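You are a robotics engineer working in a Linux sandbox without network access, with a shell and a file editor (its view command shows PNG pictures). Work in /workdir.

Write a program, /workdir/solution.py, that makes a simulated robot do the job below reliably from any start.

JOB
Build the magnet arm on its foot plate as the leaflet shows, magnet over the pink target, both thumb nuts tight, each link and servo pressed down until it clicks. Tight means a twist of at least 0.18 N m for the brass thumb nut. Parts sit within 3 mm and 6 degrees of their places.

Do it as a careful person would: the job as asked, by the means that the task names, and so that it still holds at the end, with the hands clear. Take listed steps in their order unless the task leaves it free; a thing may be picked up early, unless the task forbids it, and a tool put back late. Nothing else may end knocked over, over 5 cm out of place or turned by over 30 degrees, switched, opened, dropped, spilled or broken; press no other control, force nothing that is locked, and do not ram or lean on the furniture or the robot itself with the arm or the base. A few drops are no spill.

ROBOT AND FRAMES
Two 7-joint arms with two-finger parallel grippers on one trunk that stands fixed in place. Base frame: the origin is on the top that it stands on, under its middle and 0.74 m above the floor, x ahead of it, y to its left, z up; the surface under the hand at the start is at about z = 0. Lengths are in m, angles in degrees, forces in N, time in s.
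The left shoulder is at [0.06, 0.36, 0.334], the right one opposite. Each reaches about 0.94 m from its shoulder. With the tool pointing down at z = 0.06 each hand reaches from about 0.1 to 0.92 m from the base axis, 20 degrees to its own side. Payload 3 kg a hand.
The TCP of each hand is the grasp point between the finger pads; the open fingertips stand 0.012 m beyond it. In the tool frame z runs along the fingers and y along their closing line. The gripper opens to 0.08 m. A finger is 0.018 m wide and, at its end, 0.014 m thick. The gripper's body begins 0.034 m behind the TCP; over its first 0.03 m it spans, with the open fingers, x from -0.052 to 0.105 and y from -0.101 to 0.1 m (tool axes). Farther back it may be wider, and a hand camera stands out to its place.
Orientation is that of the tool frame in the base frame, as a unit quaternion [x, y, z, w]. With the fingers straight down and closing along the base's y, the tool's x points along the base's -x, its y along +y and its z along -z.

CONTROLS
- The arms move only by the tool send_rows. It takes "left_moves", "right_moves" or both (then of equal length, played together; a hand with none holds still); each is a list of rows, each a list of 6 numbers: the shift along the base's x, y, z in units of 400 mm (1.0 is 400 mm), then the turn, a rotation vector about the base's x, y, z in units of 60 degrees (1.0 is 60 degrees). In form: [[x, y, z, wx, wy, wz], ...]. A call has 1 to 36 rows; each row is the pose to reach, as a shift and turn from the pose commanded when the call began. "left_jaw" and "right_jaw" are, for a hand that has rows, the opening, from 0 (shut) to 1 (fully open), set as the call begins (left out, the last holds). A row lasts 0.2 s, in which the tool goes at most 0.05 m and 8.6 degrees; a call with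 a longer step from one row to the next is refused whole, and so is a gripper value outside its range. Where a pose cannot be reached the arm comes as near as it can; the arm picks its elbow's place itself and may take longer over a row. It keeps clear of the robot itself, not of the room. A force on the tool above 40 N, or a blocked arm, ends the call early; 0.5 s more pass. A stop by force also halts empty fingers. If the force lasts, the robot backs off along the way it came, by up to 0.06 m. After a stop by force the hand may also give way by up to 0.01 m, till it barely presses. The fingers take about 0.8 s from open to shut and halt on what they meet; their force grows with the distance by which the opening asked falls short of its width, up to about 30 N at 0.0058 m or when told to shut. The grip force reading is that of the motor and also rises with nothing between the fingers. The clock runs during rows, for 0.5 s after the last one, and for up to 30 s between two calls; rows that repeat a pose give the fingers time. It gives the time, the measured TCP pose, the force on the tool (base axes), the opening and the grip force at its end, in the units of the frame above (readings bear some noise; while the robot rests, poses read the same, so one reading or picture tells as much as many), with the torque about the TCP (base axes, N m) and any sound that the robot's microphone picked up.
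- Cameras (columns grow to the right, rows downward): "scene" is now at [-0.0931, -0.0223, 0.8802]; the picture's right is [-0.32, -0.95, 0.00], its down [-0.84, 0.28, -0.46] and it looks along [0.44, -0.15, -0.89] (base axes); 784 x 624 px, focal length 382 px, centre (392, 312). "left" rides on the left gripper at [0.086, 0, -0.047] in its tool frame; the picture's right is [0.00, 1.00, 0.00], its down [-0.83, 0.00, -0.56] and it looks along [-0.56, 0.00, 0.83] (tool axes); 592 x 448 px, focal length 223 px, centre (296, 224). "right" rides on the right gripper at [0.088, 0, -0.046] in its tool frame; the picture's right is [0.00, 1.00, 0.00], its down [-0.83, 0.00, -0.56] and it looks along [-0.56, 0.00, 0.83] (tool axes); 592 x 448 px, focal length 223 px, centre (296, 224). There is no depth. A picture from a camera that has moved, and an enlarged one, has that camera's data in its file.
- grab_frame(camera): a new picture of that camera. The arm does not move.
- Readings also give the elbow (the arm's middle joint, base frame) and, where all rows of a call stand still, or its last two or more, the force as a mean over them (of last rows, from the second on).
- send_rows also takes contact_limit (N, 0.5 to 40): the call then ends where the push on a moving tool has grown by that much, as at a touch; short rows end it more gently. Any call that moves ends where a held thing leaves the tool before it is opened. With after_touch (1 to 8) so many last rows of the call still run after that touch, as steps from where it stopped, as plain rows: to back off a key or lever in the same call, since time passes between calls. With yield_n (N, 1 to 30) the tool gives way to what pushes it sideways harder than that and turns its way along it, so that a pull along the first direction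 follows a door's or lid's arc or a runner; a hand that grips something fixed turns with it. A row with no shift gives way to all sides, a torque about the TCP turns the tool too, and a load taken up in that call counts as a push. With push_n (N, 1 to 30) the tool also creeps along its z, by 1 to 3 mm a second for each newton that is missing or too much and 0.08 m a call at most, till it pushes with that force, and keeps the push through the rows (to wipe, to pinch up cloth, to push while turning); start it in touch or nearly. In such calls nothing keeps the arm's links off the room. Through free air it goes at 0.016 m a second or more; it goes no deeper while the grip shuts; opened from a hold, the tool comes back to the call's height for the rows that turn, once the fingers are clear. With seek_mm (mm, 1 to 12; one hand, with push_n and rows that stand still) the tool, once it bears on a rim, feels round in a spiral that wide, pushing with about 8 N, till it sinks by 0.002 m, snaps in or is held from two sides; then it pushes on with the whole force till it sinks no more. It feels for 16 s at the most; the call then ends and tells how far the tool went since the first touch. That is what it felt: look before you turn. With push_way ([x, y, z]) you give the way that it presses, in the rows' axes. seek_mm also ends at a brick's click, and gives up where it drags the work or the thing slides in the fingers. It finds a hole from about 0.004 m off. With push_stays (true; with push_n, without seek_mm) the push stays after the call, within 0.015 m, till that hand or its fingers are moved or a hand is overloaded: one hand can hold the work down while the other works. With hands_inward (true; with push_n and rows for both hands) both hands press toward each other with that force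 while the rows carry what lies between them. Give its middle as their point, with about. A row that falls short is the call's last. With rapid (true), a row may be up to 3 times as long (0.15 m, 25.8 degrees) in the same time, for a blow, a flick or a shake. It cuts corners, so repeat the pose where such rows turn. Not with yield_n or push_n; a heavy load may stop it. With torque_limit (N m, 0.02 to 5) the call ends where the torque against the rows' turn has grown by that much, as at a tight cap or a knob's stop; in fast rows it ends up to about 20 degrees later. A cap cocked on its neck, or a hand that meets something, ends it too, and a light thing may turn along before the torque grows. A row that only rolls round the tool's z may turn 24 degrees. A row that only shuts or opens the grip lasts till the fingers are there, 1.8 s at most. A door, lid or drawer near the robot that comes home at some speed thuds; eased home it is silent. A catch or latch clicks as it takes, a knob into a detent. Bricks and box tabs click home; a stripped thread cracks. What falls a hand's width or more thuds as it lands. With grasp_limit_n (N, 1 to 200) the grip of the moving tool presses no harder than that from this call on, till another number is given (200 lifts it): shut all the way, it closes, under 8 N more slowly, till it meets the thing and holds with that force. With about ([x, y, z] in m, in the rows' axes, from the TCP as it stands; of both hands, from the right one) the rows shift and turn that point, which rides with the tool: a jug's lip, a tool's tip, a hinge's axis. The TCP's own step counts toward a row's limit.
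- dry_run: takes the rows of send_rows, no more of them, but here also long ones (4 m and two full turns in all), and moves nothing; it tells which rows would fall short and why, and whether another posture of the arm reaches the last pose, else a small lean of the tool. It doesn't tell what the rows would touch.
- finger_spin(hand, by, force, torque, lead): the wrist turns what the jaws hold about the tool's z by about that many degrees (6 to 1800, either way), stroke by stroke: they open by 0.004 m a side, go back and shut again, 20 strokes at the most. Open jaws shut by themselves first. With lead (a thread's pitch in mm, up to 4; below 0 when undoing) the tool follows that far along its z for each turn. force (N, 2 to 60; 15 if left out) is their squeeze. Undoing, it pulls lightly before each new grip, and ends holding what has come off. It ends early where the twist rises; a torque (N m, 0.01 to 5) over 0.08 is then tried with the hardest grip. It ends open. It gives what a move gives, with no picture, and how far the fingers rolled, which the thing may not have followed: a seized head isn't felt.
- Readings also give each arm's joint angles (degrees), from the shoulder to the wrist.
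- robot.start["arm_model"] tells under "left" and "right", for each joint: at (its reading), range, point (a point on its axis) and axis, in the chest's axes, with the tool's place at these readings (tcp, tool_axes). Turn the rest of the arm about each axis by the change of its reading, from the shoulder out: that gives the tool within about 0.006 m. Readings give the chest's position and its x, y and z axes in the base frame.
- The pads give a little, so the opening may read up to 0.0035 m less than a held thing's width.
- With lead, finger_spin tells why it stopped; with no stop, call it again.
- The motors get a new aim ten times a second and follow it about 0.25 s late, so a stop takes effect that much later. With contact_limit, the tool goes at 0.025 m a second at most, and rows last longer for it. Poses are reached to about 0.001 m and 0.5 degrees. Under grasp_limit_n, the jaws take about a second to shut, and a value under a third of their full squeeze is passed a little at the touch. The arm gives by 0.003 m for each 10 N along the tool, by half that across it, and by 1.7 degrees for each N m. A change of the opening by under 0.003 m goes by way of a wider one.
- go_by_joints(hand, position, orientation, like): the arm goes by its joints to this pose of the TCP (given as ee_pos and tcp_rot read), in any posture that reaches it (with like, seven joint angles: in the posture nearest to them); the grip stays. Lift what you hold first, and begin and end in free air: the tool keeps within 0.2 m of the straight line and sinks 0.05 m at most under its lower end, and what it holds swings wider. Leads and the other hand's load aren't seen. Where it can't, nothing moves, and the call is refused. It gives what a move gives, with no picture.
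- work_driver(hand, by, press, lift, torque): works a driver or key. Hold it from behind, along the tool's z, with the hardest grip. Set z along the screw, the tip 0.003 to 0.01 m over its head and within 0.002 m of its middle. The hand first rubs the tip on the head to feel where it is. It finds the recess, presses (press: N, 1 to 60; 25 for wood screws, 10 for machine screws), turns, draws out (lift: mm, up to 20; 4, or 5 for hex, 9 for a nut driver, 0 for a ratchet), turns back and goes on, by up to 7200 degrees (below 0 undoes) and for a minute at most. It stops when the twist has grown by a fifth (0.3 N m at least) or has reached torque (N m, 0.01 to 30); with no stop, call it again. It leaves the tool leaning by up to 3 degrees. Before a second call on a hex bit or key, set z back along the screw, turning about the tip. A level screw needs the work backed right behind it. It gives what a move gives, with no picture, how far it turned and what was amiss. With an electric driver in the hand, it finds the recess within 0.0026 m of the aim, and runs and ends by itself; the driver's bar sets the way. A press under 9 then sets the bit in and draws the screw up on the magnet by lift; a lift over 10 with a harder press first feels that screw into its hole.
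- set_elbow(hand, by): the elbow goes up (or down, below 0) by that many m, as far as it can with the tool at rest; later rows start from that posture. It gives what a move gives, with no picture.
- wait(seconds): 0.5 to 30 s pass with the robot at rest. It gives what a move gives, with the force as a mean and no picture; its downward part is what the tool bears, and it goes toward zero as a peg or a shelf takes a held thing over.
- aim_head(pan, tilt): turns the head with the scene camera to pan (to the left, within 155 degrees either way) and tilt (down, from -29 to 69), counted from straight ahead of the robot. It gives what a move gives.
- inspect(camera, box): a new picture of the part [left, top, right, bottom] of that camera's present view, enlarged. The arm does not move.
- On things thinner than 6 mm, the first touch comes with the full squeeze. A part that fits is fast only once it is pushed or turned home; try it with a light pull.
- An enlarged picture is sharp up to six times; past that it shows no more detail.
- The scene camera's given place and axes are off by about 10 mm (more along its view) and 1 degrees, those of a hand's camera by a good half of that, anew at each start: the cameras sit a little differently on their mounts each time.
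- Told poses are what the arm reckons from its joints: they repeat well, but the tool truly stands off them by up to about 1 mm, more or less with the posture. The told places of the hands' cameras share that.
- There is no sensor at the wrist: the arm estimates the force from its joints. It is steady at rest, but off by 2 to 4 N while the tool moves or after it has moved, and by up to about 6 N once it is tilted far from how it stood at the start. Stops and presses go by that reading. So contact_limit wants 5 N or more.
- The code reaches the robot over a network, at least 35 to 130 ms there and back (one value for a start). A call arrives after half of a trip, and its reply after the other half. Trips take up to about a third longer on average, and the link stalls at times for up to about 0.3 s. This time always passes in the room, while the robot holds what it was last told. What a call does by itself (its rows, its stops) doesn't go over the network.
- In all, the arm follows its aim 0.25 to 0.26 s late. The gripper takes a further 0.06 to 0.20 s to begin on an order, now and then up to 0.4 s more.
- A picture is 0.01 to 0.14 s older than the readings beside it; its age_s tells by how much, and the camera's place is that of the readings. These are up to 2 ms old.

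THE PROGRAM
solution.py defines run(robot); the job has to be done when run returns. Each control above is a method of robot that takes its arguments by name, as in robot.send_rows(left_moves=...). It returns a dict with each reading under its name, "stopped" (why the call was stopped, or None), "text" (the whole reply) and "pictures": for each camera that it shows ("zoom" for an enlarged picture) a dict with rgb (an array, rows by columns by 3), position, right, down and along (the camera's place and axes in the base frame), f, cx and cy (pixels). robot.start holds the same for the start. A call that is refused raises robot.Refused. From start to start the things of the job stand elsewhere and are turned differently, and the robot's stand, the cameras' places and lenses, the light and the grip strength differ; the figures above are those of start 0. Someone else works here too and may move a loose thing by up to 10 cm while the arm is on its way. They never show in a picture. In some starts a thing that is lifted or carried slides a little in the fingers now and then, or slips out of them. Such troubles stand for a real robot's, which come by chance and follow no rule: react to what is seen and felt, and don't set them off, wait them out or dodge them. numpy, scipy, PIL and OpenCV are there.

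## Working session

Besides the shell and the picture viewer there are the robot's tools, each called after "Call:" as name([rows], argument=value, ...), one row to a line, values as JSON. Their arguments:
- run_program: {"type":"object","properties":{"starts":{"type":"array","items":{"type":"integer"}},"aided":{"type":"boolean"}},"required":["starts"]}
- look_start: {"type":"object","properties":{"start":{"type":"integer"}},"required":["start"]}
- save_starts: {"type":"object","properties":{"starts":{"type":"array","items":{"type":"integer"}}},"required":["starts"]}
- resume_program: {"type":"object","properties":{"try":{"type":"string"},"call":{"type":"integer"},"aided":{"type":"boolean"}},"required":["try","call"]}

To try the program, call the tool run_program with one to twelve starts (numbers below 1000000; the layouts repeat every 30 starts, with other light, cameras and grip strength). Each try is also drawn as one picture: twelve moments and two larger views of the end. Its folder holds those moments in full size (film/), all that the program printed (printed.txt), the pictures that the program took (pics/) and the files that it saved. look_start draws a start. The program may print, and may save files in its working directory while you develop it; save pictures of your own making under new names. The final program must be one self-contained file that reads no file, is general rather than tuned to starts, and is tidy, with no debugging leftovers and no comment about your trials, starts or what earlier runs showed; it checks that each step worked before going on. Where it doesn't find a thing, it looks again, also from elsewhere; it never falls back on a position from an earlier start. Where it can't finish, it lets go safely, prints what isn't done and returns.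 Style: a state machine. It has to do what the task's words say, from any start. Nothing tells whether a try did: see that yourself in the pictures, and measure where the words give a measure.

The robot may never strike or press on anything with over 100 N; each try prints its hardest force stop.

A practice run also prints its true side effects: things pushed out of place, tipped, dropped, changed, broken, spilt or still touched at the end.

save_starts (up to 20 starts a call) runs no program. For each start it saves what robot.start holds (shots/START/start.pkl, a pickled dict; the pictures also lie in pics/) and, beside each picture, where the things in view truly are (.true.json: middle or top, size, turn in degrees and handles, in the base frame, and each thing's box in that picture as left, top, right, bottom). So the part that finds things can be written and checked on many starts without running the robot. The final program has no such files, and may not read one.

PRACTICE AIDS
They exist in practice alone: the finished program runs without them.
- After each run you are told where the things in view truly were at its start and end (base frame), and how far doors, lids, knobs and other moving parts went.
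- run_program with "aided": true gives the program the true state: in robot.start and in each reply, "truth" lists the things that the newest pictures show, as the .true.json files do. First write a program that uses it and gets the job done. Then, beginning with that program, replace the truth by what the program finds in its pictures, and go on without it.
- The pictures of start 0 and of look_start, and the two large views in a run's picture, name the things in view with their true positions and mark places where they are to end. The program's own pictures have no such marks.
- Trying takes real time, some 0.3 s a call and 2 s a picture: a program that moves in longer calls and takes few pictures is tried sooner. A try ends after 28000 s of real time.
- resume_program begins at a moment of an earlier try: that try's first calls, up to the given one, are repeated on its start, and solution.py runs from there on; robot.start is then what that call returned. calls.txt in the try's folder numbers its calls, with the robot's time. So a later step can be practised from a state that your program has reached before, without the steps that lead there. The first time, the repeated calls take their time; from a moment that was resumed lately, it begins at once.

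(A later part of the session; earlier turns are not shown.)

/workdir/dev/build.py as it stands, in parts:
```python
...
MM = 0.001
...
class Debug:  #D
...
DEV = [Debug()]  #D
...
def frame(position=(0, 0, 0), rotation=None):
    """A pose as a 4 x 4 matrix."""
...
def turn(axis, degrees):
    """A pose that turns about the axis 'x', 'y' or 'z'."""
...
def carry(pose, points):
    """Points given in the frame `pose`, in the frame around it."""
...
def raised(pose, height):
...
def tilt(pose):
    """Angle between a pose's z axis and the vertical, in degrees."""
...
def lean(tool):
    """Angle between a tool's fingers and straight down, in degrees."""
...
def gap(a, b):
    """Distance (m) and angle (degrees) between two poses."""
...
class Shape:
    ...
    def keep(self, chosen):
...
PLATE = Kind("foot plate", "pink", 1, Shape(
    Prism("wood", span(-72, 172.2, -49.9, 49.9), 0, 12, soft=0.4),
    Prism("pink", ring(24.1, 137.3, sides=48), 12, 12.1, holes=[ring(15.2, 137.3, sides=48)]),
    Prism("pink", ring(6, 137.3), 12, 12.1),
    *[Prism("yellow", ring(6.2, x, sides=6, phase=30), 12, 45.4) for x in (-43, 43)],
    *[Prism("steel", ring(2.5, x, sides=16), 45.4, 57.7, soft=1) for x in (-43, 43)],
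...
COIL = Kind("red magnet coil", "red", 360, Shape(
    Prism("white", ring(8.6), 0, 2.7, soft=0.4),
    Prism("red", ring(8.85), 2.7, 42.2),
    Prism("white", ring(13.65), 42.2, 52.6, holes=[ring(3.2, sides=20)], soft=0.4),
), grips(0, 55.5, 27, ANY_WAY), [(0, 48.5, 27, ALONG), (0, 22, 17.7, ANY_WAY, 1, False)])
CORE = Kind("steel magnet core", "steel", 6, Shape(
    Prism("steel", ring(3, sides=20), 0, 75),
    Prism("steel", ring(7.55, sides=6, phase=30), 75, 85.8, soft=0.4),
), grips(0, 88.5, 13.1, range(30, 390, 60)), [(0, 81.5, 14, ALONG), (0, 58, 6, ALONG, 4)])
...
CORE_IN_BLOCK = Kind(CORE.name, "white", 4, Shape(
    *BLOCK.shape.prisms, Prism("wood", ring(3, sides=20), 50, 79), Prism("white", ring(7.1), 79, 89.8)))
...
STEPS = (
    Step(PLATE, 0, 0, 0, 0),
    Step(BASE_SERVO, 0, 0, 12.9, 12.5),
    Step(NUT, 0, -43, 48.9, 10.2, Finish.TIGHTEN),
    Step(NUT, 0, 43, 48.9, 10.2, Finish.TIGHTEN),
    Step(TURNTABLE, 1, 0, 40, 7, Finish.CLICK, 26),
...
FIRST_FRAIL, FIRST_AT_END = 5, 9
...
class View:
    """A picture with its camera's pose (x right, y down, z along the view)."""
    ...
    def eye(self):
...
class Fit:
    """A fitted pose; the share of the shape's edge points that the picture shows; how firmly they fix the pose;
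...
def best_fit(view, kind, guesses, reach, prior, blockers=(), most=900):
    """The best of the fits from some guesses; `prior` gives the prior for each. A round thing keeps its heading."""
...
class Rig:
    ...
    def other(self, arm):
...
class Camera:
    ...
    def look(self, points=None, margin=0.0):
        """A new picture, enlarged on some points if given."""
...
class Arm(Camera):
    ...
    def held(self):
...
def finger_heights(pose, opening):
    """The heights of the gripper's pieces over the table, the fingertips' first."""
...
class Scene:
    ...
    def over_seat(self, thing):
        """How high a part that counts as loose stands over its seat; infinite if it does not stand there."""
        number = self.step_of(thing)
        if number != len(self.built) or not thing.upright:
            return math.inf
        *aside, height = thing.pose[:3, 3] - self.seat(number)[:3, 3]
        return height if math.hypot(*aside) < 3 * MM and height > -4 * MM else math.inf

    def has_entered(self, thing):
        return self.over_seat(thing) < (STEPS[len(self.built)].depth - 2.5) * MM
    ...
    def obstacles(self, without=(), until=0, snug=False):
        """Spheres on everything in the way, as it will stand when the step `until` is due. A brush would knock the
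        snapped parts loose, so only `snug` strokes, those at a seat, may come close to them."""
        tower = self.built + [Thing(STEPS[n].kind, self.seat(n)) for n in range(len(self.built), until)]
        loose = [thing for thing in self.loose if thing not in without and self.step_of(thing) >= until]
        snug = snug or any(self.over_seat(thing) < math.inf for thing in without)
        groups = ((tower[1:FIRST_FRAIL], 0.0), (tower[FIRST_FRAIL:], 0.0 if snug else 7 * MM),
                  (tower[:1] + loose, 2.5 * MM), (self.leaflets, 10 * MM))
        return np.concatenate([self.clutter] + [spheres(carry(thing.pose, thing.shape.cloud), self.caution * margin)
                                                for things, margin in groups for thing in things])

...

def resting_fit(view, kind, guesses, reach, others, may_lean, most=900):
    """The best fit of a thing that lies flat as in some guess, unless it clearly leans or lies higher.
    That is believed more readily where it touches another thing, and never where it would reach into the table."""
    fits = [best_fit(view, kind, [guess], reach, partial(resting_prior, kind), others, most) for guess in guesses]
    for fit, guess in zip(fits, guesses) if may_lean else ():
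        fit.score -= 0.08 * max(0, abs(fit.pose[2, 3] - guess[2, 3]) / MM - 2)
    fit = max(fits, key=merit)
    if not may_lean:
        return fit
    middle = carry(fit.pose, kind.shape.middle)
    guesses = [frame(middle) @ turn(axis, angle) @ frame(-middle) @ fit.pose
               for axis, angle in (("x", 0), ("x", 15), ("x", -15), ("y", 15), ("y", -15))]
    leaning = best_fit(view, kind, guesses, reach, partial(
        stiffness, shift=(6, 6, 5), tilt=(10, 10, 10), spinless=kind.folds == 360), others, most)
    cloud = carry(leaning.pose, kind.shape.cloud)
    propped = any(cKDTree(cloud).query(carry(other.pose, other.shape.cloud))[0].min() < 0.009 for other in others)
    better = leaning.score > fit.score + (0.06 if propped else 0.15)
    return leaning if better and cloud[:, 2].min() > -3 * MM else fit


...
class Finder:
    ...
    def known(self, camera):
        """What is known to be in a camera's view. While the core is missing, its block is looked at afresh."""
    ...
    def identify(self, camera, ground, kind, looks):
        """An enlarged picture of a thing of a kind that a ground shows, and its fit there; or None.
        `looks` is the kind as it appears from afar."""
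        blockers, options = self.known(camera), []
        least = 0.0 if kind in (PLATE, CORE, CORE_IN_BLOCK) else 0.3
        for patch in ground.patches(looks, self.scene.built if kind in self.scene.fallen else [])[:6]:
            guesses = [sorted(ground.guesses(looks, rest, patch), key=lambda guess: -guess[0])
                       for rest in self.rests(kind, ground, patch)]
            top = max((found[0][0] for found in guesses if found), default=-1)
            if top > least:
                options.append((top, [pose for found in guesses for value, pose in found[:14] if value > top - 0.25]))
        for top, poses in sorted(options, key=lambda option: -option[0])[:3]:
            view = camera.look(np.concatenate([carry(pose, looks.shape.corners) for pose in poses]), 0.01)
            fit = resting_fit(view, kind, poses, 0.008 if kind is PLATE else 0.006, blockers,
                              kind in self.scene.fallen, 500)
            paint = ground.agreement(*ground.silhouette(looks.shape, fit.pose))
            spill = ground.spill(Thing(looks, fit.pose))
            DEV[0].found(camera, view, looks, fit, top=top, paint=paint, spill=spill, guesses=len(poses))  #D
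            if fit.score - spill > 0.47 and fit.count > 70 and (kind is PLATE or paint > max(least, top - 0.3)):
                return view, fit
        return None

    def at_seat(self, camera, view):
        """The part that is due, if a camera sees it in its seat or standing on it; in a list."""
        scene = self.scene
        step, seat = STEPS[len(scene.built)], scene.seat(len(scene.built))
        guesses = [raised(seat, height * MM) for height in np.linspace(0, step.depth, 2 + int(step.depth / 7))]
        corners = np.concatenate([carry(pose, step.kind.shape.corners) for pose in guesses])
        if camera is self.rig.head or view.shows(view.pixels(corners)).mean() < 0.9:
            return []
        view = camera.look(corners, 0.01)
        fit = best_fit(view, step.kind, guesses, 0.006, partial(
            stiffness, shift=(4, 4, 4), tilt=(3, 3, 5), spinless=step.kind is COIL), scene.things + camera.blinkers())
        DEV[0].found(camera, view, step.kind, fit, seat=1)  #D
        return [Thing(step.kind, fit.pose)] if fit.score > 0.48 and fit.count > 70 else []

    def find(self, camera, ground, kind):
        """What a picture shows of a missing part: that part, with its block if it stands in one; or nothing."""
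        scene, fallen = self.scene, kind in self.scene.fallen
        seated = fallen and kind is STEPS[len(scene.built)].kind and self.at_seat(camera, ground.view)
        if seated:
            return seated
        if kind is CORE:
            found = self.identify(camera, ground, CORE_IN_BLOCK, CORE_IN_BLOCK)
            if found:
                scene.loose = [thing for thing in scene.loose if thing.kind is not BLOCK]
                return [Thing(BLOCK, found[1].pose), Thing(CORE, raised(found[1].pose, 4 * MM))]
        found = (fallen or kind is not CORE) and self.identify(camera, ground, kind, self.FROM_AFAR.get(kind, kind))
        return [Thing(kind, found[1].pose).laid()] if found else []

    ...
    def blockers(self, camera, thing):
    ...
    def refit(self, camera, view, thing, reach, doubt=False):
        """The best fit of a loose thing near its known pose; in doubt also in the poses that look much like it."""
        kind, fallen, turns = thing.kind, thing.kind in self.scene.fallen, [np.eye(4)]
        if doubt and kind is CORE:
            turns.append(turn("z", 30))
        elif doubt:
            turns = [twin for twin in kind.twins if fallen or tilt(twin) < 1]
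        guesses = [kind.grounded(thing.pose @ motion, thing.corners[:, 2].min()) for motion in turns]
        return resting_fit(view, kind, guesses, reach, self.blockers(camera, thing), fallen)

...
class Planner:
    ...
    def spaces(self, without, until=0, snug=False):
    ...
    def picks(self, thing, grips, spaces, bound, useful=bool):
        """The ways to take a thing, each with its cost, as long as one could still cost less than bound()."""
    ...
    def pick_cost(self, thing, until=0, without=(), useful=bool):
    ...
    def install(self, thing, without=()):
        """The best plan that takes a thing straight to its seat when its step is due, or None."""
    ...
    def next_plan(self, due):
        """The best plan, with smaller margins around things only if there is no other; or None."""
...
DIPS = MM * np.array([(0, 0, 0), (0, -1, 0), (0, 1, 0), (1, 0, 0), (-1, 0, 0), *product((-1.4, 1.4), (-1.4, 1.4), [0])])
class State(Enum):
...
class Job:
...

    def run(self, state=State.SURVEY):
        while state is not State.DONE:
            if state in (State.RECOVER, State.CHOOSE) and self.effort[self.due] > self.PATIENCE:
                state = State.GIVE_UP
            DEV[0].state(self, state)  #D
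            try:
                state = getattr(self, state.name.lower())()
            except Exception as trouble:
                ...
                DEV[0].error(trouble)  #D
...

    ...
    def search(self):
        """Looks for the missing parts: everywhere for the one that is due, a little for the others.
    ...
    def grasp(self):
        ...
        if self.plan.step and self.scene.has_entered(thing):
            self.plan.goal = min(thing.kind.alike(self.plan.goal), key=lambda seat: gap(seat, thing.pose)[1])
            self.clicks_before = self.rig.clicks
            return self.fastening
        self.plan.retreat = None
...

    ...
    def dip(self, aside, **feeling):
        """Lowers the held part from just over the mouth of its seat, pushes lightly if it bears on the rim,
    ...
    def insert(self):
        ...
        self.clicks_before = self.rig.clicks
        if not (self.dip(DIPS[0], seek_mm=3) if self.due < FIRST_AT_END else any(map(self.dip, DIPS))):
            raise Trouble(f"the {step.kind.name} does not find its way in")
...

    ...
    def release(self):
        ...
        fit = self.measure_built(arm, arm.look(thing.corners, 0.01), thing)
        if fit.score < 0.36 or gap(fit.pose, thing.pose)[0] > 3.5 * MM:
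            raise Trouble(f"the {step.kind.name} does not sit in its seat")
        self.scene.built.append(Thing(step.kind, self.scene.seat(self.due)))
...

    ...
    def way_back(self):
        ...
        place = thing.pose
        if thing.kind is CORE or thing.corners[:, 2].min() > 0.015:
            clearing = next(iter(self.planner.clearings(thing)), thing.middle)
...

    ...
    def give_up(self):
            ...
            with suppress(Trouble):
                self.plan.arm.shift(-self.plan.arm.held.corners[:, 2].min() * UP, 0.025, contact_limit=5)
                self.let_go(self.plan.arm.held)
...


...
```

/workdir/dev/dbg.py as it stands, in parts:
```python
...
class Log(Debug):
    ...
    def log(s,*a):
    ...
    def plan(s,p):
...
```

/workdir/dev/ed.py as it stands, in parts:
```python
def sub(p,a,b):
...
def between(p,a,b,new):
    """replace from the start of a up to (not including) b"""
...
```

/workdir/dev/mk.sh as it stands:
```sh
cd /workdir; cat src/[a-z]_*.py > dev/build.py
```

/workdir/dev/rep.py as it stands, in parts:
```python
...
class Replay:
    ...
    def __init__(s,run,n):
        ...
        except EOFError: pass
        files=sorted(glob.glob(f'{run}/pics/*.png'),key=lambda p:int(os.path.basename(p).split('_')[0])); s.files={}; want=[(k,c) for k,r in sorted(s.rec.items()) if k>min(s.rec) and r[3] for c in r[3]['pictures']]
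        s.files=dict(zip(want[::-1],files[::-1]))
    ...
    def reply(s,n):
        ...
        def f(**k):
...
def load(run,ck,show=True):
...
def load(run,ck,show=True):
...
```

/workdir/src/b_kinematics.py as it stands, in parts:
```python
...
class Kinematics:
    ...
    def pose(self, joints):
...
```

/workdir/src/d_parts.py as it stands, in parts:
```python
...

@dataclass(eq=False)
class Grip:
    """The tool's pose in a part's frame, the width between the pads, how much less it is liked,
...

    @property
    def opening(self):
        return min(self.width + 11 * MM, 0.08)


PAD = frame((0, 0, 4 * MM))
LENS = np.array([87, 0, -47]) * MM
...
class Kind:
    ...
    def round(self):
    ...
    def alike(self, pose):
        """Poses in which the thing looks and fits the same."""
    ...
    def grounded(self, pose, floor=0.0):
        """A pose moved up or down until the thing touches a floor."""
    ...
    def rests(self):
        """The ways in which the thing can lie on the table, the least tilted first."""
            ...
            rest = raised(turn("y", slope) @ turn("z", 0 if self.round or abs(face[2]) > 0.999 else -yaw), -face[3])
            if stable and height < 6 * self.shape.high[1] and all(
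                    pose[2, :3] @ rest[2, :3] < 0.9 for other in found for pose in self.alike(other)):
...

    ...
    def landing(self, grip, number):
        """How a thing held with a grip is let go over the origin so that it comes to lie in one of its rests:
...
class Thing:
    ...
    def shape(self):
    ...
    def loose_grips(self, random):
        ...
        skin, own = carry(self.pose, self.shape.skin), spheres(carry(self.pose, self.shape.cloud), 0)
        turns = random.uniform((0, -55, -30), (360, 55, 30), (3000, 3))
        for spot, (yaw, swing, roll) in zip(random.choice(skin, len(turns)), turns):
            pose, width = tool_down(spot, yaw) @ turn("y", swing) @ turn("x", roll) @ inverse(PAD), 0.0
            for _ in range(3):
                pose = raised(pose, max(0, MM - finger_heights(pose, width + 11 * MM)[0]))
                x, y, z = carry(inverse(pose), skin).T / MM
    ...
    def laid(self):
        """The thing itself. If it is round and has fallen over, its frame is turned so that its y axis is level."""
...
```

```bash
cd /workdir/dev; export OMP_NUM_THREADS=1 OPENBLAS_NUM_THREADS=1; cat ed.py; cp -r ../src /tmp/src_bak_035; cat > /tmp/e.py <<'E'
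from ed import *
sub('d_parts','if stable and height < 6 * self.shape.high[1] and all(','if stable and height < 4 * self.shape.high[1] and all(')
sub('d_parts','''        turns = random.uniform((0, -55, -30), (360, 55, 30), (3000, 3))
''','''        turns = random.uniform((0, -55, -30), (360, 55, 30), (3000, 3))
        lowest = MM if self.floor < 4 * MM else self.floor + 1.5 * MM
''')
sub('d_parts','max(0, MM - finger_heights(pose, width + 11 * MM)[0])','max(0, lowest - finger_heights(pose, width + 11 * MM)[0])')
sub('d_parts','''    @property
    def upright(self):''','''    @property
    def floor(self):
        return self.corners[:, 2].min()

    @property
    def upright(self):''')
sub('j_scene','''        """How high a part that counts as loose stands over its seat; infinite if it does not stand there."""
''','''        """How high a part that counts as loose stands over its seat; infinite if it does not stand there.
        The joints' play lets a seat stray the more, the farther out on the arm it is."""
''')
sub('j_scene','''        *aside, height = thing.pose[:3, 3] - self.seat(number)[:3, 3]
        return height if math.hypot(*aside) < 3 * MM and height > -4 * MM else math.inf
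''','''        *aside, height = thing.pose[:3, 3] - self.seat(number)[:3, 3]
        play = 3 * MM + 0.025 * math.dist(thing.pose[:2, 3], self.built[0].pose[:2, 3]) * (number >= FIRST_FRAIL)
        return height if math.hypot(*aside) < play and height > -4 * MM else math.inf
''')
sub('j_scene','only `snug` strokes, those at a seat, may come close to them."""','only `snug` strokes, at a seat or at a part up there, may come close to them."""')
sub('j_scene','any(self.over_seat(thing) < math.inf for thing in without)','any(thing.floor > 0.04 for thing in without)')
between('j_scene','def resting_fit(','@dataclass\nclass Sighting','''def turned(kind, pose, axis, degrees):
    """A pose turned about the thing's middle, around an axis of the base."""
    middle = carry(pose, kind.shape.middle)
    return frame(middle) @ turn(axis, degrees) @ frame(-middle) @ pose


def propped_up(kind, pose, eye):
    """Poses that look from an eye much like that of a long thing lying flat, but have one of its ends raised."""
    size = kind.shape.high - kind.shape.low
    ends = carry(pose, kind.shape.middle + np.outer((-0.5, 0.5), size * (size == size.max())))
    for (foot, end), rise in product((ends, ends[::-1]), (0.02, 0.035, 0.052)):
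        if rise < 0.7 * math.dist(foot[:2], end[:2]):
            top = end + (eye - end) * rise / (eye[2] - end[2])
            tip = frame(foot, Rotation.align_vectors([top - foot], [end - foot])[0].as_matrix()) @ frame(-foot)
            yield from (tip @ pose, frame(top - carry(tip, end)) @ tip @ pose)


def touches(thing, others, within):
    tree = cKDTree(carry(thing.pose, thing.shape.cloud))
    return any(tree.query(carry(other.pose, other.shape.cloud))[0].min() < within for other in others)


def resting_fit(view, kind, guesses, reach, others, may_lean, most=900):
    """The best fit of a thing that lies flat as in some guess, unless it clearly leans or lies higher.
    That is believed more readily where it touches another thing, and never where it would reach into the table."""
    fits = [best_fit(view, kind, [guess], reach, partial(resting_prior, kind), others, most) for guess in guesses]
    for fit, guess in zip(fits, guesses) if may_lean else ():
        fit.score -= 0.08 * max(0, abs(fit.pose[2, 3] - guess[2, 3]) / MM - 2)
    flat = max(fits, key=merit)
    if not may_lean:
        return flat
    guesses = [flat.pose] + [turned(kind, flat.pose, axis, angle) for axis, angle in product("xy", (15, -15))]
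    if 0.15 < flat.score < 0.6:
        guesses += [pose for pose in propped_up(kind, flat.pose, view.eye) if touches(Thing(kind, pose), others, 0.015)]
    leaning = best_fit(view, kind, guesses, reach, partial(
        stiffness, shift=(6, 6, 5), tilt=(10, 10, 10), spinless=kind.folds == 360), others, most)
    thing = Thing(kind, leaning.pose)
    better = leaning.score > flat.score + (0.06 if touches(thing, others, 0.009) else 0.15)
    return leaning if better and thing.floor > -3 * MM else flat


''')
sub('j_scene','''        blockers, options = self.known(camera), []
''','''        blockers, options = self.known(camera) if kind is CORE_IN_BLOCK else self.blockers(camera, None), []
''')
sub('j_scene','''            if fit.score - spill > 0.47 and fit.count > 70 and (kind is PLATE or paint > max(least, top - 0.3)):
''','''            plain = fit.score - spill > 0.7 and fit.count > 120 and paint > 0.15
            if fit.score - spill > 0.47 and fit.count > 70 and (kind is PLATE or plain or paint > max(least, top - 0.3)):
''')
between('j_scene','    def at_seat(','    def find(','''    def at_seat(self, camera, view):
        """The part that is due, if a camera sees it in its seat, standing on it or toppled on it; in a list."""
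        scene = self.scene
        step, seat = STEPS[len(scene.built)], scene.seat(len(scene.built))
        kind, mouth = step.kind, seat[2, 3] + step.depth * MM
        standing = [raised(seat, height * MM) for height in np.linspace(0, step.depth, 2 + int(step.depth / 7))]
        toppled = [kind.grounded(turned(kind, seat, axis, angle), mouth - sunk * MM)
                   for axis, angle, sunk in product("xy", (25, -25, 55, -55, 90, -90), (2, 11))]
        corners = np.concatenate([carry(pose, kind.shape.corners) for pose in standing])
        if camera is self.rig.head or view.shows(view.pixels(corners)).mean() < 0.9:
            return []
        view = camera.look(corners, 0.015)
        for guesses, shift, swing, enough in (standing, 4, 3, 0.48), (toppled, 6, 10, 0.58):
            prior = partial(stiffness, shift=(shift,) * 3, tilt=(swing, swing, swing + 2), spinless=kind is COIL)
            fit = best_fit(view, kind, guesses, 1.5 * shift * MM, prior, self.blockers(camera, None), 500)
            DEV[0].found(camera, view, kind, fit, seat=1)  #D
            if fit.score > enough and fit.count > 70:
                return [Thing(kind, fit.pose).laid()]
        return []

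''')
sub('j_scene','kind.grounded(thing.pose @ motion, thing.corners[:, 2].min())','kind.grounded(thing.pose @ motion, thing.floor)')
sub('l_job','''            self.plan.goal = min(thing.kind.alike(self.plan.goal), key=lambda seat: gap(seat, thing.pose)[1])
''','''            self.plan.goal = min(thing.kind.alike(self.plan.goal), key=lambda seat: gap(seat, thing.pose)[1])
            self.plan.goal[:2, 3] = thing.pose[:2, 3]
''')
sub('l_job','''        if fit.score < 0.36 or gap(fit.pose, thing.pose)[0] > 3.5 * MM:
''','''        off = fit.pose[:3, 3] - thing.pose[:3, 3]
        if fit.score < 0.36 or abs(off[2]) > 3.5 * MM or math.hypot(*off[:2]) > (3.5 + 2.5 * self.at_end) * MM:
''')
sub('l_job','''    def run(self, state=State.SURVEY):''','''    @property
    def at_end(self):
        """Whether that step is one at the end of the arm's overhang."""
        return self.due >= FIRST_AT_END

    def run(self, state=State.SURVEY):''')
sub('l_job','if not (self.dip(DIPS[0], seek_mm=3) if self.due < FIRST_AT_END else any(map(self.dip, DIPS))):','if not (any(map(self.dip, DIPS)) if self.at_end else self.dip(DIPS[0], seek_mm=3)):')
sub('l_job','thing.corners[:, 2].min() > 0.015','thing.floor > 0.015')
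sub('l_job','self.plan.arm.held.corners[:, 2].min()','self.plan.arm.held.floor')
E
python -B - < /tmp/e.py; cd ..; sh dev/mk.sh; cd dev; cat > _a.py <<'E'
from rep import *
def pic(run,n,j):
    R=j.rig.robot; r=R.reply(n); p=r['pictures'].get('zoom') or list(r['pictures'].values())[0]; cam=R.rec[n][2]['camera']
    c=j.rig.head if cam=='scene' else [a for a in j.rig.arms if a.name==cam][0]
    j.rig.readings=r if 'clock' in r else j.rig.readings
    return c,View(p,c.correction)
import re
def logged(run,n):
    for l in open(f'../runs/{run}/log.txt'):
        w=l.split()
        if w[0]==str(n) and w[2]=='fit':
            m=re.search(r'at \[([^]]*)\] (\S+) tilt (\S+)',l); return np.array([float(x) for x in m.group(1).split(',')]),float(m.group(2)),float(m.group(3))
run='035_start134'; j=load(run,'592_SEARCH',False)
for n in (608,614,636,670):
    c,v=pic(run,n,j); mid,h,t=logged(run,n)
    g=turn('z',h)@CORE.rests[0]; g=frame((mid-carry(g,CORE.shape.middle))*(1,1,0))@g
    t0=time.time(); f=resting_fit(v,CORE,[g],.006,j.scene.things,True,500); print(n,round(f.score,2),carry(f.pose,CORE.shape.middle)*1000,tilt(f.pose),time.time()-t0)
run='035_start128'; j=load(run,'417_SEARCH',False)
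for n in (419,433,443,452,457,464,472,482):
    c,v=pic(run,n,j); c.look=lambda *a:v; c.blinkers=lambda *a:[]
    class W:
        def shows(s,p): return np.ones(3)
        def pixels(s,p): return p
    class L(Debug):
        def found(s,c,v,k,f,**a): print('  ',n,round(f.score,2),f.count,carry(f.pose,k.shape.middle)*1000,round(tilt(f.pose)),end=' ')
    DEV[0]=L(); t0=time.time(); th=j.finder.at_seat(c,W()); print(bool(th),round(time.time()-t0,1))
    if th: keep=th[0]
DEV[0]=Debug(); j.scene.loose.append(keep); t0=time.time(); p=j.planner.next_plan([keep]); print(p and (p.arm.name,p.step is not None,p.grip.loose,p.cost,j.scene.caution),time.time()-t0)
j=load('035_start120','848_CHOOSE',False); th=[t for t in j.scene.loose if t.kind is CORE]; t0=time.time(); p=j.planner.next_plan(th); print(p and (p.arm.name,p.step is not None,p.grip.loose,p.cost,j.scene.caution,p.goal[:3,3]),time.time()-t0)
E
python -B _a.py
```

```text
def sub(p,a,b):
    p='/workdir/src/'+p; s=open(p).read(); assert s.count(a)==1,(p,s.count(a),a); open(p,'w').write(s.replace(a,b))
def between(p,a,b,new):
    """replace from the start of a up to (not including) b"""
    p='/workdir/src/'+p; s=open(p).read(); assert s.count(a)==1,(p,s.count(a),a); i=s.index(a); k=s.index(b,i) if b else len(s); open(p,'w').write(s[:i]+new+s[k:])
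608 0.67 [ 425.54 -296.5     5.11] 87.32548213354232 0.21407008171081543
614 0.63 [ 425.36 -295.68    5.13] 87.29843965181303 0.21086692810058594
636 0.32 [ 401.87 -308.57    4.53] 87.34979562303828 0.20676112174987793
670 0.51 [ 381.64 -334.16    6.92] 86.49352997775823 0.0988469123840332
   419 0.44 344 [350.74  29.21 205.19] 5 False 0.2
   433 0.12 449 [353.88  32.22 204.59] 2 False 0.2
   443 0.15 513 [353.8   25.54 206.27] 3 False 0.2
   452 0.33 399 [363.39  29.97 218.31] 6 False 0.2
   457 0.15 433 [353.22  29.65 205.07] 4 False 0.2
   464 0.29 451 [358.62  22.65 225.26] 1 False 0.3
   472 0.18 501 [357.6   27.98 203.98] 3 False 0.2
   482 0.17 562 [354.5   33.84 219.61] 14 False 0.2Traceback (most recent call last):
  File "<stdin>", line 2, in <module>
  File "/workdir/dev/ed.py", line 2, in sub
    p='/workdir/src/'+p; s=open(p).read(); assert s.count(a)==1,(p,s.count(a),a); open(p,'w').write(s.replace(a,b))
                           ~~~~^^^
FileNotFoundError: [Errno 2] No such file or directory: '/workdir/src/d_parts'
Traceback (most recent call last):
  File "/workdir/dev/_a.py", line 28, in <module>
    DEV[0]=Debug(); j.scene.loose.append(keep); t0=time.time(); p=j.planner.next_plan([keep]); print(p and (p.arm.name,p.step is not None,p.grip.loose,p.cost,j.scene.caution),time.time()-t0)
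                                         ^^^^
NameError: name 'keep' is not defined
```

```bash
cd /workdir/dev; export OMP_NUM_THREADS=1 OPENBLAS_NUM_THREADS=1; sed -i "s#p='/workdir/src/'+p;#p='/workdir/src/'+p.removesuffix('.py')+'.py';#" ed.py; sed -i 's/    if 0.15 < flat.score < 0.6:/    if flat.score > 0.15:/' /tmp/e.py; python -B - < /tmp/e.py; cd ..; sh dev/mk.sh; cd dev; python -B _a.py
```

```text
608 0.74 [ 413.33 -292.49   27.11] 55.81384452059666 1.1786093711853027
614 0.63 [ 425.36 -295.68    5.13] 87.29843965181303 1.1834774017333984
636 0.81 [ 408.92 -289.57   16.89] 89.01670229714195 1.204230546951294
670 0.51 [ 381.64 -334.16    6.92] 86.49352997775823 0.16776490211486816
   419 0.44 344 [350.74  29.21 205.19] 5    419 0.67 278 [359.46  29.11 206.42] 65 True 3.7
   433 0.12 449 [353.88  32.22 204.59] 2    433 0.41 538 [364.51  29.1  208.46] 51 False 3.8
   443 0.15 513 [353.8   25.54 206.27] 3    443 0.4 541 [363.53  31.37 208.17] 51 False 4.0
   452 0.33 399 [363.39  29.97 218.31] 6    452 0.64 117 [328.58  34.31 165.32] 96 True 3.5
   457 0.15 433 [353.22  29.65 205.07] 4    457 0.5 546 [364.68  26.01 207.96] 53 False 3.7
   464 0.29 451 [358.62  22.65 225.26] 1    464 0.45 491 [352.95  24.49 225.33] 19 False 4.4
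   472 0.18 501 [357.6   27.98 203.98] 3    472 0.52 535 [365.37  29.81 210.06] 54 False 3.6
   482 0.17 562 [354.5   33.84 219.61] 14    482 0.34 496 [356.06  27.31 200.63] 55 False 4.6
('right', False, True, np.float64(3.6123616530554954), 1.0) 9.020442247390747
('right', False, True, np.float64(27.67131200665606), 0.3, array([ 0.38, -0.49,  0.  ])) 24.866159200668335
```

```bash
cd /workdir/dev; export OMP_NUM_THREADS=1 OPENBLAS_NUM_THREADS=1; cat > /tmp/e.py <<'E'
from ed import *
between('j_scene','    guesses = [flat.pose] + [turned','@dataclass\nclass Sighting','''    prior = partial(stiffness, shift=(6, 6, 5), tilt=(10, 10, 10), spinless=kind.folds == 360)
    fits = [best_fit(view, kind, [flat.pose] + [turned(kind, flat.pose, *swing) for swing in product("xy", (15, -15))],
                     reach, prior, others, most)]
    for pose in propped_up(kind, flat.pose, view.eye) if flat.score > 0.15 else ():
        if touches(Thing(kind, pose), others, 0.015):
            fit = best_fit(view, kind, [pose], reach, prior, others, most)
            fits += [fit] * int(abs(Thing(kind, fit.pose).floor - Thing(kind, flat.pose).floor) < 5 * MM)
    leaning = max(fits, key=merit)
    thing = Thing(kind, leaning.pose)
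    better = leaning.score > flat.score + (0.06 if touches(thing, others, 0.009) else 0.15)
    return leaning if better and thing.floor > -3 * MM else flat


''')
between('j_scene','        for guesses, shift, swing, enough in','    def find(','''        for guesses, shift, swing, enough in (standing, 4, 3, 0.48), (toppled, 5, 10, 0.52):
            prior = partial(stiffness, shift=(shift,) * 3, tilt=(swing, swing, swing + 2), spinless=kind is COIL)
            fit_near = partial(best_fit, view, kind, reach=1.5 * shift * MM, prior=prior, most=500,
                               blockers=self.blockers(camera, None))
            fits = [(fit_near([guess]), guess) for guess in guesses]
            near = [fit for fit, guess in fits if fit.count > 70 and gap(fit.pose, guess)[0] < 0.022]
            fit = fit_near([max(near, key=merit).pose]) if near else Fit(seat)
            DEV[0].found(camera, view, kind, fit, seat=1)  #D
            if fit.score > enough:
                return [Thing(kind, fit.pose).laid()]
        return []

''')
E
python -B - < /tmp/e.py; cd ..; sh dev/mk.sh; cd dev; sed -i '/^j=load(.035_start120/d' _a.py; cat >> _a.py <<'E'
P=j.planner; j.scene.caution=1.0; print(keep.pose.round(3), P.pick_cost(keep), P.install(keep))
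for sp,g,c in islice(P.picks(keep,keep.grips,P.spaces([keep]),lambda:50),8): print(sp.arm.name,IDS[id(g)],round(c),round(lean(keep.pose@g.pose)),[bool(keep.kind.landing(g,r)) for r in range(4)])
E
python -B _a.py
```

```text
608 0.74 [ 413.33 -292.49   27.11] 55.81384452059666 1.2308521270751953
614 0.63 [ 425.36 -295.68    5.13] 87.29843965181303 1.1118450164794922
636 0.32 [ 401.87 -308.57    4.53] 87.34979562303828 1.0856959819793701
670 0.51 [ 381.64 -334.16    6.92] 86.49352997775823 0.14670538902282715
   419 0.44 343 [350.66  29.22 204.82] 5    419 0.63 290 [359.27  29.27 206.19] 67 True 3.6
   433 0.18 461 [359.65  32.8  193.89] 9    433 0.41 538 [364.61  29.26 208.62] 51 False 3.3
   443 0.15 525 [356.11  19.87 212.92] 5    443 0.4 542 [363.64  31.22 208.32] 51 False 3.4
   452 0.24 564 [369.96  27.66 221.03] 4    452 0.41 408 [362.8   27.98 199.16] 142 False 3.0
   457 0.15 432 [353.37  29.59 205.1 ] 5    457 0.49 554 [365.35  26.51 208.57] 53 False 3.5
   464 0.19 452 [358.86  23.68 221.19] 1    464 0.42 440 [355.63  23.17 244.87] 18 False 4.6
   472 0.15 422 [359.    27.55 203.68] 6    472 0.38 500 [357.2   43.43 201.55] 56 False 3.5
   482 0.1 564 [352.44  39.91 221.06] 21    482 0.27 481 [361.65  26.13 203.16] 133 False 4.2
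('right', False, False, np.float64(11.253380635675832), 1.0) 3.2418484687805176
[[ 0.01  0.39  0.92  0.34]
 [-1.    0.01  0.01  0.03]
 [-0.01 -0.92  0.39  0.2 ]
 [ 0.    0.    0.    1.  ]] 4.355536995617453 Plan(thing=Thing(kind=Kind(name='elbow servo', paint='black', folds=2, shape=<build.Shape object at 0x7f12455b6650>, top_grips=[Grip(pose=array([[ 0.  ,  1.  ,  0.  ,  0.  ],
       [ 1.  , -0.  , -0.  ,  0.  ],
       [ 0.  ,  0.  , -1.  ,  0.03],
       [ 0.  ,  0.  ,  0.  ,  1.  ]]), width=0.03, cost=0.0, seats=True, loose=False), Grip(pose=array([[-0.  , -1.  , -0.  ,  0.  ],
       [-1.  ,  0.  ,  0.  ,  0.  ],
       [ 0.  ,  0.  , -1.  ,  0.03],
       [ 0.  ,  0.  ,  0.  ,  1.  ]]), width=0.03, cost=0.0, seats=True, loose=False), Grip(pose=array([[ 0.  ,  1.  ,  0.  , -0.  ],
       [ 0.97, -0.  ,  0.26, -0.  ],
       [ 0.26,  0.  , -0.97,  0.03],
       [ 0.  ,  0.  ,  0.  ,  1.  ]]), width=0.03, cost=0.0, seats=True, loose=False), Grip(pose=array([[-0.  , -1.  , -0.  ,  0.  ],
       [-0.97,  0.  , -0.26,  0.  ],
       [ 0.26,  0.  , -0.97,  0.03],
       [ 0.  ,  0.  ,  0.  ,  1.  ]]), width=0.03, cost=0.0, seats=True, loose=False), Grip(pose=array([[ 0.  ,  1.  ,  0.  ,  0.  ],
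       [ 0.97, -0.  , -0.26,  0.  ],
       [-0.26,  0.  , -0.97,  0.03],
       [ 0.  ,  0.  ,  0.  ,  1.  ]]), width=0.03, cost=0.0, seats=True, loose=False), Grip(pose=array([[-0.  , -1.  , -0.  , -0.  ],
       [-0.97,  0.  ,  0.26, -0.  ],
       [-0.26,  0.  , -0.97,  0.03],
       [ 0.  ,  0.  ,  0.  ,  1.  ]]), width=0.03, cost=0.0, seats=True, loose=False), Grip(pose=array([[ 0.  ,  1.  ,  0.  , -0.  ],
       [ 0.87, -0.  ,  0.5 , -0.  ],
       [ 0.5 ,  0.  , -0.87,  0.03],
       [ 0.  ,  0.  ,  0.  ,  1.  ]]), width=0.03, cost=0.0, seats=True, loose=False), Grip(pose=array([[-0.  , -1.  , -0.  ,  0.  ],
       [-0.87,  0.  , -0.5 ,  0.  ],
       [ 0.5 ,  0.  , -0.87,  0.03],
       [ 0.  ,  0.  ,  0.  ,  1.  ]]), width=0.03, cost=0.0, seats=True, loose=False), Grip(pose=array([[ 0.  ,  1.  , -0.  ,  0.  ],
       [ 0.87, -0.  , -0.5 ,  0.  ],
       [-0.5 ,  0.  , -0.87,  0.03],
       [ 0.  ,  0.  ,  0.  ,  1.  ]]), width=0.03, cost=0.0, seats=True, loose=False), Grip(pose=array([[-0.  , -1.  ,  0.  , -0.  ],
       [-0.87,  0.  ,  0.5 , -0.  ],
       [-0.5 ,  0.  , -0.87,  0.03],
       [ 0.  ,  0.  ,  0.  ,  1.  ]]), width=0.03, cost=0.0, seats=True, loose=False), Grip(pose=array([[ 0.  ,  1.  ,  0.  , -0.  ],
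       [ 0.71, -0.  ,  0.71, -0.  ],
       [ 0.71,  0.  , -0.71,  0.03],
       [ 0.  ,  0.  ,  0.  ,  1.  ]]), width=0.03, cost=0.0, seats=True, loose=False), Grip(pose=array([[-0.  , -1.  , -0.  ,  0.  ],
       [-0.71,  0.  , -0.71,  0.  ],
       [ 0.71,  0.  , -0.71,  0.03],
       [ 0.  ,  0.  ,  0.  ,  1.  ]]), width=0.03, cost=0.0, seats=True, loose=False), Grip(pose=array([[ 0.  ,  1.  , -0.  ,  0.  ],
       [ 0.71, -0.  , -0.71,  0.  ],
       [-0.71,  0.  , -0.71,  0.03],
       [ 0.  ,  0.  ,  0.  ,  1.  ]]), width=0.03, cost=0.0, seats=True, loose=False), Grip(pose=array([[-0.  , -1.  ,  0.  , -0.  ],
       [-0.71,  0.  ,  0.71, -0.  ],
       [-0.71,  0.  , -0.71,  0.03],
       [ 0.  ,  0.  ,  0.  ,  1.  ]]), width=0.03, cost=0.0, seats=True, loose=False), Grip(pose=array([[ 1.  ,  0.  ,  0.  ,  0.  ],
       [ 0.  , -1.  , -0.  ,  0.  ],
       [ 0.  ,  0.  , -1.  ,  0.03],
       [ 0.  ,  0.  ,  0.  ,  1.  ]]), width=0.031, cost=3, seats=True, loose=False), Grip(pose=array([[-1.  ,  0.  ,  0.  ,  0.  ],
       [ 0.  ,  1.  ,  0.  ,  0.  ],
       [ 0.  ,  0.  , -1.  ,  0.03],
       [ 0.  ,  0.  ,  0.  ,  1.  ]]), width=0.031, cost=3, seats=True, loose=False), Grip(pose=array([[ 0.97,  0.  ,  0.26, -0.  ],
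       [ 0.  , -1.  , -0.  , -0.  ],
       [ 0.26,  0.  , -0.97,  0.03],
       [ 0.  ,  0.  ,  0.  ,  1.  ]]), width=0.031, cost=3, seats=True, loose=False), Grip(pose=array([[-0.97,  0.  , -0.26,  0.  ],
       [ 0.  ,  1.  ,  0.  , -0.  ],
       [ 0.26,  0.  , -0.97,  0.03],
       [ 0.  ,  0.  ,  0.  ,  1.  ]]), width=0.031, cost=3, seats=True, loose=False), Grip(pose=array([[ 0.97,  0.  , -0.26,  0.  ],
       [-0.  , -1.  , -0.  , -0.  ],
       [-0.26,  0.  , -0.97,  0.03],
       [ 0.  ,  0.  ,  0.  ,  1.  ]]), width=0.031, cost=3, seats=True, loose=False), Grip(pose=array([[-0.97,  0.  ,  0.26, -0.  ],
       [ 0.  ,  1.  ,  0.  ,  0.  ],
       [-0.26,  0.  , -0.97,  0.03],
       [ 0.  ,  0.  ,  0.  ,  1.  ]]), width=0.031, cost=3, seats=True, loose=False), Grip(pose=array([[ 0.87,  0.  ,  0.5 , -0.  ],
       [ 0.  , -1.  , -0.  , -0.  ],
       [ 0.5 ,  0.  , -0.87,  0.03],
       [ 0.  ,  0.  ,  0.  ,  1.  ]]), width=0.031, cost=3, seats=True, loose=False), Grip(pose=array([[-0.87,  0.  , -0.5 ,  0.  ],
       [ 0.  ,  1.  ,  0.  , -0.  ],
       [ 0.5 ,  0.  , -0.87,  0.03],
       [ 0.  ,  0.  ,  0.  ,  1.  ]]), width=0.031, cost=3, seats=True, loose=False), Grip(pose=array([[ 0.87,  0.  , -0.5 ,  0.  ],
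       [-0.  , -1.  , -0.  , -0.  ],
       [-0.5 ,  0.  , -0.87,  0.03],
       [ 0.  ,  0.  ,  0.  ,  1.  ]]), width=0.031, cost=3, seats=True, loose=False), Grip(pose=array([[-0.87,  0.  ,  0.5 , -0.  ],
       [ 0.  ,  1.  ,  0.  ,  0.  ],
       [-0.5 ,  0.  , -0.87,  0.03],
       [ 0.  ,  0.  ,  0.  ,  1.  ]]), width=0.031, cost=3, seats=True, loose=False), Grip(pose=array([[ 0.71,  0.  ,  0.71, -0.  ],
       [ 0.  , -1.  , -0.  , -0.  ],
       [ 0.71,  0.  , -0.71,  0.03],
       [ 0.  ,  0.  ,  0.  ,  1.  ]]), width=0.031, cost=3, seats=True, loose=False), Grip(pose=array([[-0.71,  0.  , -0.71,  0.  ],
       [-0.  ,  1.  ,  0.  , -0.  ],
       [ 0.71,  0.  , -0.71,  0.03],
       [ 0.  ,  0.  ,  0.  ,  1.  ]]), width=0.031, cost=3, seats=True, loose=False), Grip(pose=array([[ 0.71,  0.  , -0.71,  0.  ],
       [-0.  , -1.  , -0.  , -0.  ],
       [-0.71,  0.  , -0.71,  0.03],
       [ 0.  ,  0.  ,  0.  ,  1.  ]]), width=0.031, cost=3, seats=True, loose=False), Grip(pose=array([[-0.71,  0.  ,  0.71, -0.  ],
       [ 0.  ,  1.  , -0.  ,  0.  ],
       [-0.71,  0.  , -0.71,  0.03],
       [ 0.  ,  0.  ,  0.  ,  1.  ]]), width=0.031, cost=3, seats=True, loose=False)], pinch_lines=[(0, 29, 30, (90, 270), 0, True, 8), (0, 14, 30, (90, 270), 2, False, 8), (0, 31, 31, (0, 180), 2), (0, 11, 22, (0, 180), 2, False, 8)]), pose=array([[ 0.01,  0.39,  0.92,  0.34],
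       [-1.  ,  0.01,  0.01,  0.03],
       [-0.01, -0.92,  0.39,  0.2 ],
       [ 0.  ,  0.  ,  0.  ,  1.  ]])), arm=<build.Arm object at 0x7f12450f9f90>, grip=Grip(pose=array([[ 0.  ,  1.  ,  0.  , -0.  ],
       [ 0.5 , -0.  ,  0.87, -0.01],
       [ 0.87,  0.  , -0.5 ,  0.03],
       [ 0.  ,  0.  ,  0.  ,  1.  ]]), width=0.03, cost=2.0, seats=True, loose=False), goal=array([[ 0.  , -1.  ,  0.  ,  0.35],
       [ 1.  ,  0.  ,  0.  ,  0.03],
       [ 0.  ,  0.  ,  1.  ,  0.19],
       [ 0.  ,  0.  ,  0.  ,  1.  ]]), settled=array([[ 0.  , -1.  ,  0.  ,  0.35],
       [ 1.  ,  0.  ,  0.  ,  0.03],
       [ 0.  ,  0.  ,  1.  ,  0.19],
       [ 0.  ,  0.  ,  0.  ,  1.  ]]), step=Step(kind=Kind(name='elbow servo', paint='black', folds=2, shape=<build.Shape object at 0x7f12455b6650>, top_grips=[Grip(pose=array([[ 0.  ,  1.  ,  0.  ,  0.  ],
       [ 1.  , -0.  , -0.  ,  0.  ],
       [ 0.  ,  0.  , -1.  ,  0.03],
       [ 0.  ,  0.  ,  0.  ,  1.  ]]), width=0.03, cost=0.0, seats=True, loose=False), Grip(pose=array([[-0.  , -1.  , -0.  ,  0.  ],
       [-1.  ,  0.  ,  0.  ,  0.  ],
       [ 0.  ,  0.  , -1.  ,  0.03],
       [ 0.  ,  0.  ,  0.  ,  1.  ]]), width=0.03, cost=0.0, seats=True, loose=False), Grip(pose=array([[ 0.  ,  1.  ,  0.  , -0.  ],
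       [ 0.97, -0.  ,  0.26, -0.  ],
       [ 0.26,  0.  , -0.97,  0.03],
       [ 0.  ,  0.  ,  0.  ,  1.  ]]), width=0.03, cost=0.0, seats=True, loose=False), Grip(pose=array([[-0.  , -1.  , -0.  ,  0.  ],
       [-0.97,  0.  , -0.26,  0.  ],
       [ 0.26,  0.  , -0.97,  0.03],
       [ 0.  ,  0.  ,  0.  ,  1.  ]]), width=0.03, cost=0.0, seats=True, loose=False), Grip(pose=array([[ 0.  ,  1.  ,  0.  ,  0.  ],
       [ 0.97, -0.  , -0.26,  0.  ],
       [-0.26,  0.  , -0.97,  0.03],
       [ 0.  ,  0.  ,  0.  ,  1.  ]]), width=0.03, cost=0.0, seats=True, loose=False), Grip(pose=array([[-0.  , -1.  , -0.  , -0.  ],
       [-0.97,  0.  ,  0.26, -0.  ],
       [-0.26,  0.  , -0.97,  0.03],
       [ 0.  ,  0.  ,  0.  ,  1.  ]]), width=0.03, cost=0.0, seats=True, loose=False), Grip(pose=array([[ 0.  ,  1.  ,  0.  , -0.  ],
       [ 0.87, -0.  ,  0.5 , -0.  ],
       [ 0.5 ,  0.  , -0.87,  0.03],
       [ 0.  ,  0.  ,  0.  ,  1.  ]]), width=0.03, cost=0.0, seats=True, loose=False), Grip(pose=array([[-0.  , -1.  , -0.  ,  0.  ],
       [-0.87,  0.  , -0.5 ,  0.  ],
       [ 0.5 ,  0.  , -0.87,  0.03],
       [ 0.  ,  0.  ,  0.  ,  1.  ]]), width=0.03, cost=0.0, seats=True, loose=False), Grip(pose=array([[ 0.  ,  1.  , -0.  ,  0.  ],
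       [ 0.87, -0.  , -0.5 ,  0.  ],
       [-0.5 ,  0.  , -0.87,  0.03],
       [ 0.  ,  0.  ,  0.  ,  1.  ]]), width=0.03, cost=0.0, seats=True, loose=False), Grip(pose=array([[-0.  , -1.  ,  0.  , -0.  ],
       [-0.87,  0.  ,  0.5 , -0.  ],
       [-0.5 ,  0.  , -0.87,  0.03],
       [ 0.  ,  0.  ,  0.  ,  1.  ]]), width=0.03, cost=0.0, seats=True, loose=False), Grip(pose=array([[ 0.  ,  1.  ,  0.  , -0.  ],
       [ 0.71, -0.  ,  0.71, -0.  ],
       [ 0.71,  0.  , -0.71,  0.03],
       [ 0.  ,  0.  ,  0.  ,  1.  ]]), width=0.03, cost=0.0, seats=True, loose=False), Grip(pose=array([[-0.  , -1.  , -0.  ,  0.  ],
       [-0.71,  0.  , -0.71,  0.  ],
       [ 0.71,  0.  , -0.71,  0.03],
       [ 0.  ,  0.  ,  0.  ,  1.  ]]), width=0.03, cost=0.0, seats=True, loose=False), Grip(pose=array([[ 0.  ,  1.  , -0.  ,  0.  ],
       [ 0.71, -0.  , -0.71,  0.  ],
       [-0.71,  0.  , -0.71,  0.03],
       [ 0.  ,  0.  ,  0.  ,  1.  ]]), width=0.03, cost=0.0, seats=True, loose=False), Grip(pose=array([[-0.  , -1.  ,  0.  , -0.  ],
       [-0.71,  0.  ,  0.71, -0.  ],
       [-0.71,  0.  , -0.71,  0.03],
       [ 0.  ,  0.  ,  0.  ,  1.  ]]), width=0.03, cost=0.0, seats=True, loose=False), Grip(pose=array([[ 1.  ,  0.  ,  0.  ,  0.  ],
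       [ 0.  , -1.  , -0.  ,  0.  ],
       [ 0.  ,  0.  , -1.  ,  0.03],
       [ 0.  ,  0.  ,  0.  ,  1.  ]]), width=0.031, cost=3, seats=True, loose=False), Grip(pose=array([[-1.  ,  0.  ,  0.  ,  0.  ],
       [ 0.  ,  1.  ,  0.  ,  0.  ],
       [ 0.  ,  0.  , -1.  ,  0.03],
       [ 0.  ,  0.  ,  0.  ,  1.  ]]), width=0.031, cost=3, seats=True, loose=False), Grip(pose=array([[ 0.97,  0.  ,  0.26, -0.  ],
       [ 0.  , -1.  , -0.  , -0.  ],
       [ 0.26,  0.  , -0.97,  0.03],
       [ 0.  ,  0.  ,  0.  ,  1.  ]]), width=0.031, cost=3, seats=True, loose=False), Grip(pose=array([[-0.97,  0.  , -0.26,  0.  ],
       [ 0.  ,  1.  ,  0.  , -0.  ],
       [ 0.26,  0.  , -0.97,  0.03],
       [ 0.  ,  0.  ,  0.  ,  1.  ]]), width=0.031, cost=3, seats=True, loose=False), Grip(pose=array([[ 0.97,  0.  , -0.26,  0.  ],
       [-0.  , -1.  , -0.  , -0.  ],
       [-0.26,  0.  , -0.97,  0.03],
       [ 0.  ,  0.  ,  0.  ,  1.  ]]), width=0.031, cost=3, seats=True, loose=False), Grip(pose=array([[-0.97,  0.  ,  0.26, -0.  ],
       [ 0.  ,  1.  ,  0.  ,  0.  ],
       [-0.26,  0.  , -0.97,  0.03],
       [ 0.  ,  0.  ,  0.  ,  1.  ]]), width=0.031, cost=3, seats=True, loose=False), Grip(pose=array([[ 0.87,  0.  ,  0.5 , -0.  ],
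       [ 0.  , -1.  , -0.  , -0.  ],
       [ 0.5 ,  0.  , -0.87,  0.03],
       [ 0.  ,  0.  ,  0.  ,  1.  ]]), width=0.031, cost=3, seats=True, loose=False), Grip(pose=array([[-0.87,  0.  , -0.5 ,  0.  ],
       [ 0.  ,  1.  ,  0.  , -0.  ],
       [ 0.5 ,  0.  , -0.87,  0.03],
       [ 0.  ,  0.  ,  0.  ,  1.  ]]), width=0.031, cost=3, seats=True, loose=False), Grip(pose=array([[ 0.87,  0.  , -0.5 ,  0.  ],
       [-0.  , -1.  , -0.  , -0.  ],
       [-0.5 ,  0.  , -0.87,  0.03],
       [ 0.  ,  0.  ,  0.  ,  1.  ]]), width=0.031, cost=3, seats=True, loose=False), Grip(pose=array([[-0.87,  0.  ,  0.5 , -0.  ],
       [ 0.  ,  1.  ,  0.  ,  0.  ],
       [-0.5 ,  0.  , -0.87,  0.03],
       [ 0.  ,  0.  ,  0.  ,  1.  ]]), width=0.031, cost=3, seats=True, loose=False), Grip(pose=array([[ 0.71,  0.  ,  0.71, -0.  ],
       [ 0.  , -1.  , -0.  , -0.  ],
       [ 0.71,  0.  , -0.71,  0.03],
       [ 0.  ,  0.  ,  0.  ,  1.  ]]), width=0.031, cost=3, seats=True, loose=False), Grip(pose=array([[-0.71,  0.  , -0.71,  0.  ],
       [-0.  ,  1.  ,  0.  , -0.  ],
       [ 0.71,  0.  , -0.71,  0.03],
       [ 0.  ,  0.  ,  0.  ,  1.  ]]), width=0.031, cost=3, seats=True, loose=False), Grip(pose=array([[ 0.71,  0.  , -0.71,  0.  ],
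       [-0.  , -1.  , -0.  , -0.  ],
       [-0.71,  0.  , -0.71,  0.03],
       [ 0.  ,  0.  ,  0.  ,  1.  ]]), width=0.031, cost=3, seats=True, loose=False), Grip(pose=array([[-0.71,  0.  ,  0.71, -0.  ],
       [ 0.  ,  1.  , -0.  ,  0.  ],
       [-0.71,  0.  , -0.71,  0.03],
       [ 0.  ,  0.  ,  0.  ,  1.  ]]), width=0.031, cost=3, seats=True, loose=False)], pinch_lines=[(0, 29, 30, (90, 270), 0, True, 8), (0, 14, 30, (90, 270), 2, False, 8), (0, 31, 31, (0, 180), 2), (0, 11, 22, (0, 180), 2, False, 8)]), on=6, x=0, z=97.3, depth=12, finish=<Finish.CLICK: 3>, force=26), cost=np.float64(12.878227548888182), short=0.0, retreat=None)
left ELBOW_SERVO.p28 4 7 [True, True, False, False]
right ELBOW_SERVO.p28 5 7 [True, True, False, False]
left ELBOW_SERVO.p308 4 7 [False, True, False, False]
right ELBOW_SERVO.p308 5 7 [False, True, False, False]
left ELBOW_SERVO.p35 5 8 [False, True, False, False]
right ELBOW_SERVO.p35 6 8 [False, True, False, False]
left ELBOW_SERVO.p301 5 8 [False, True, False, False]
right ELBOW_SERVO.p301 6 8 [False, True, False, False]
```

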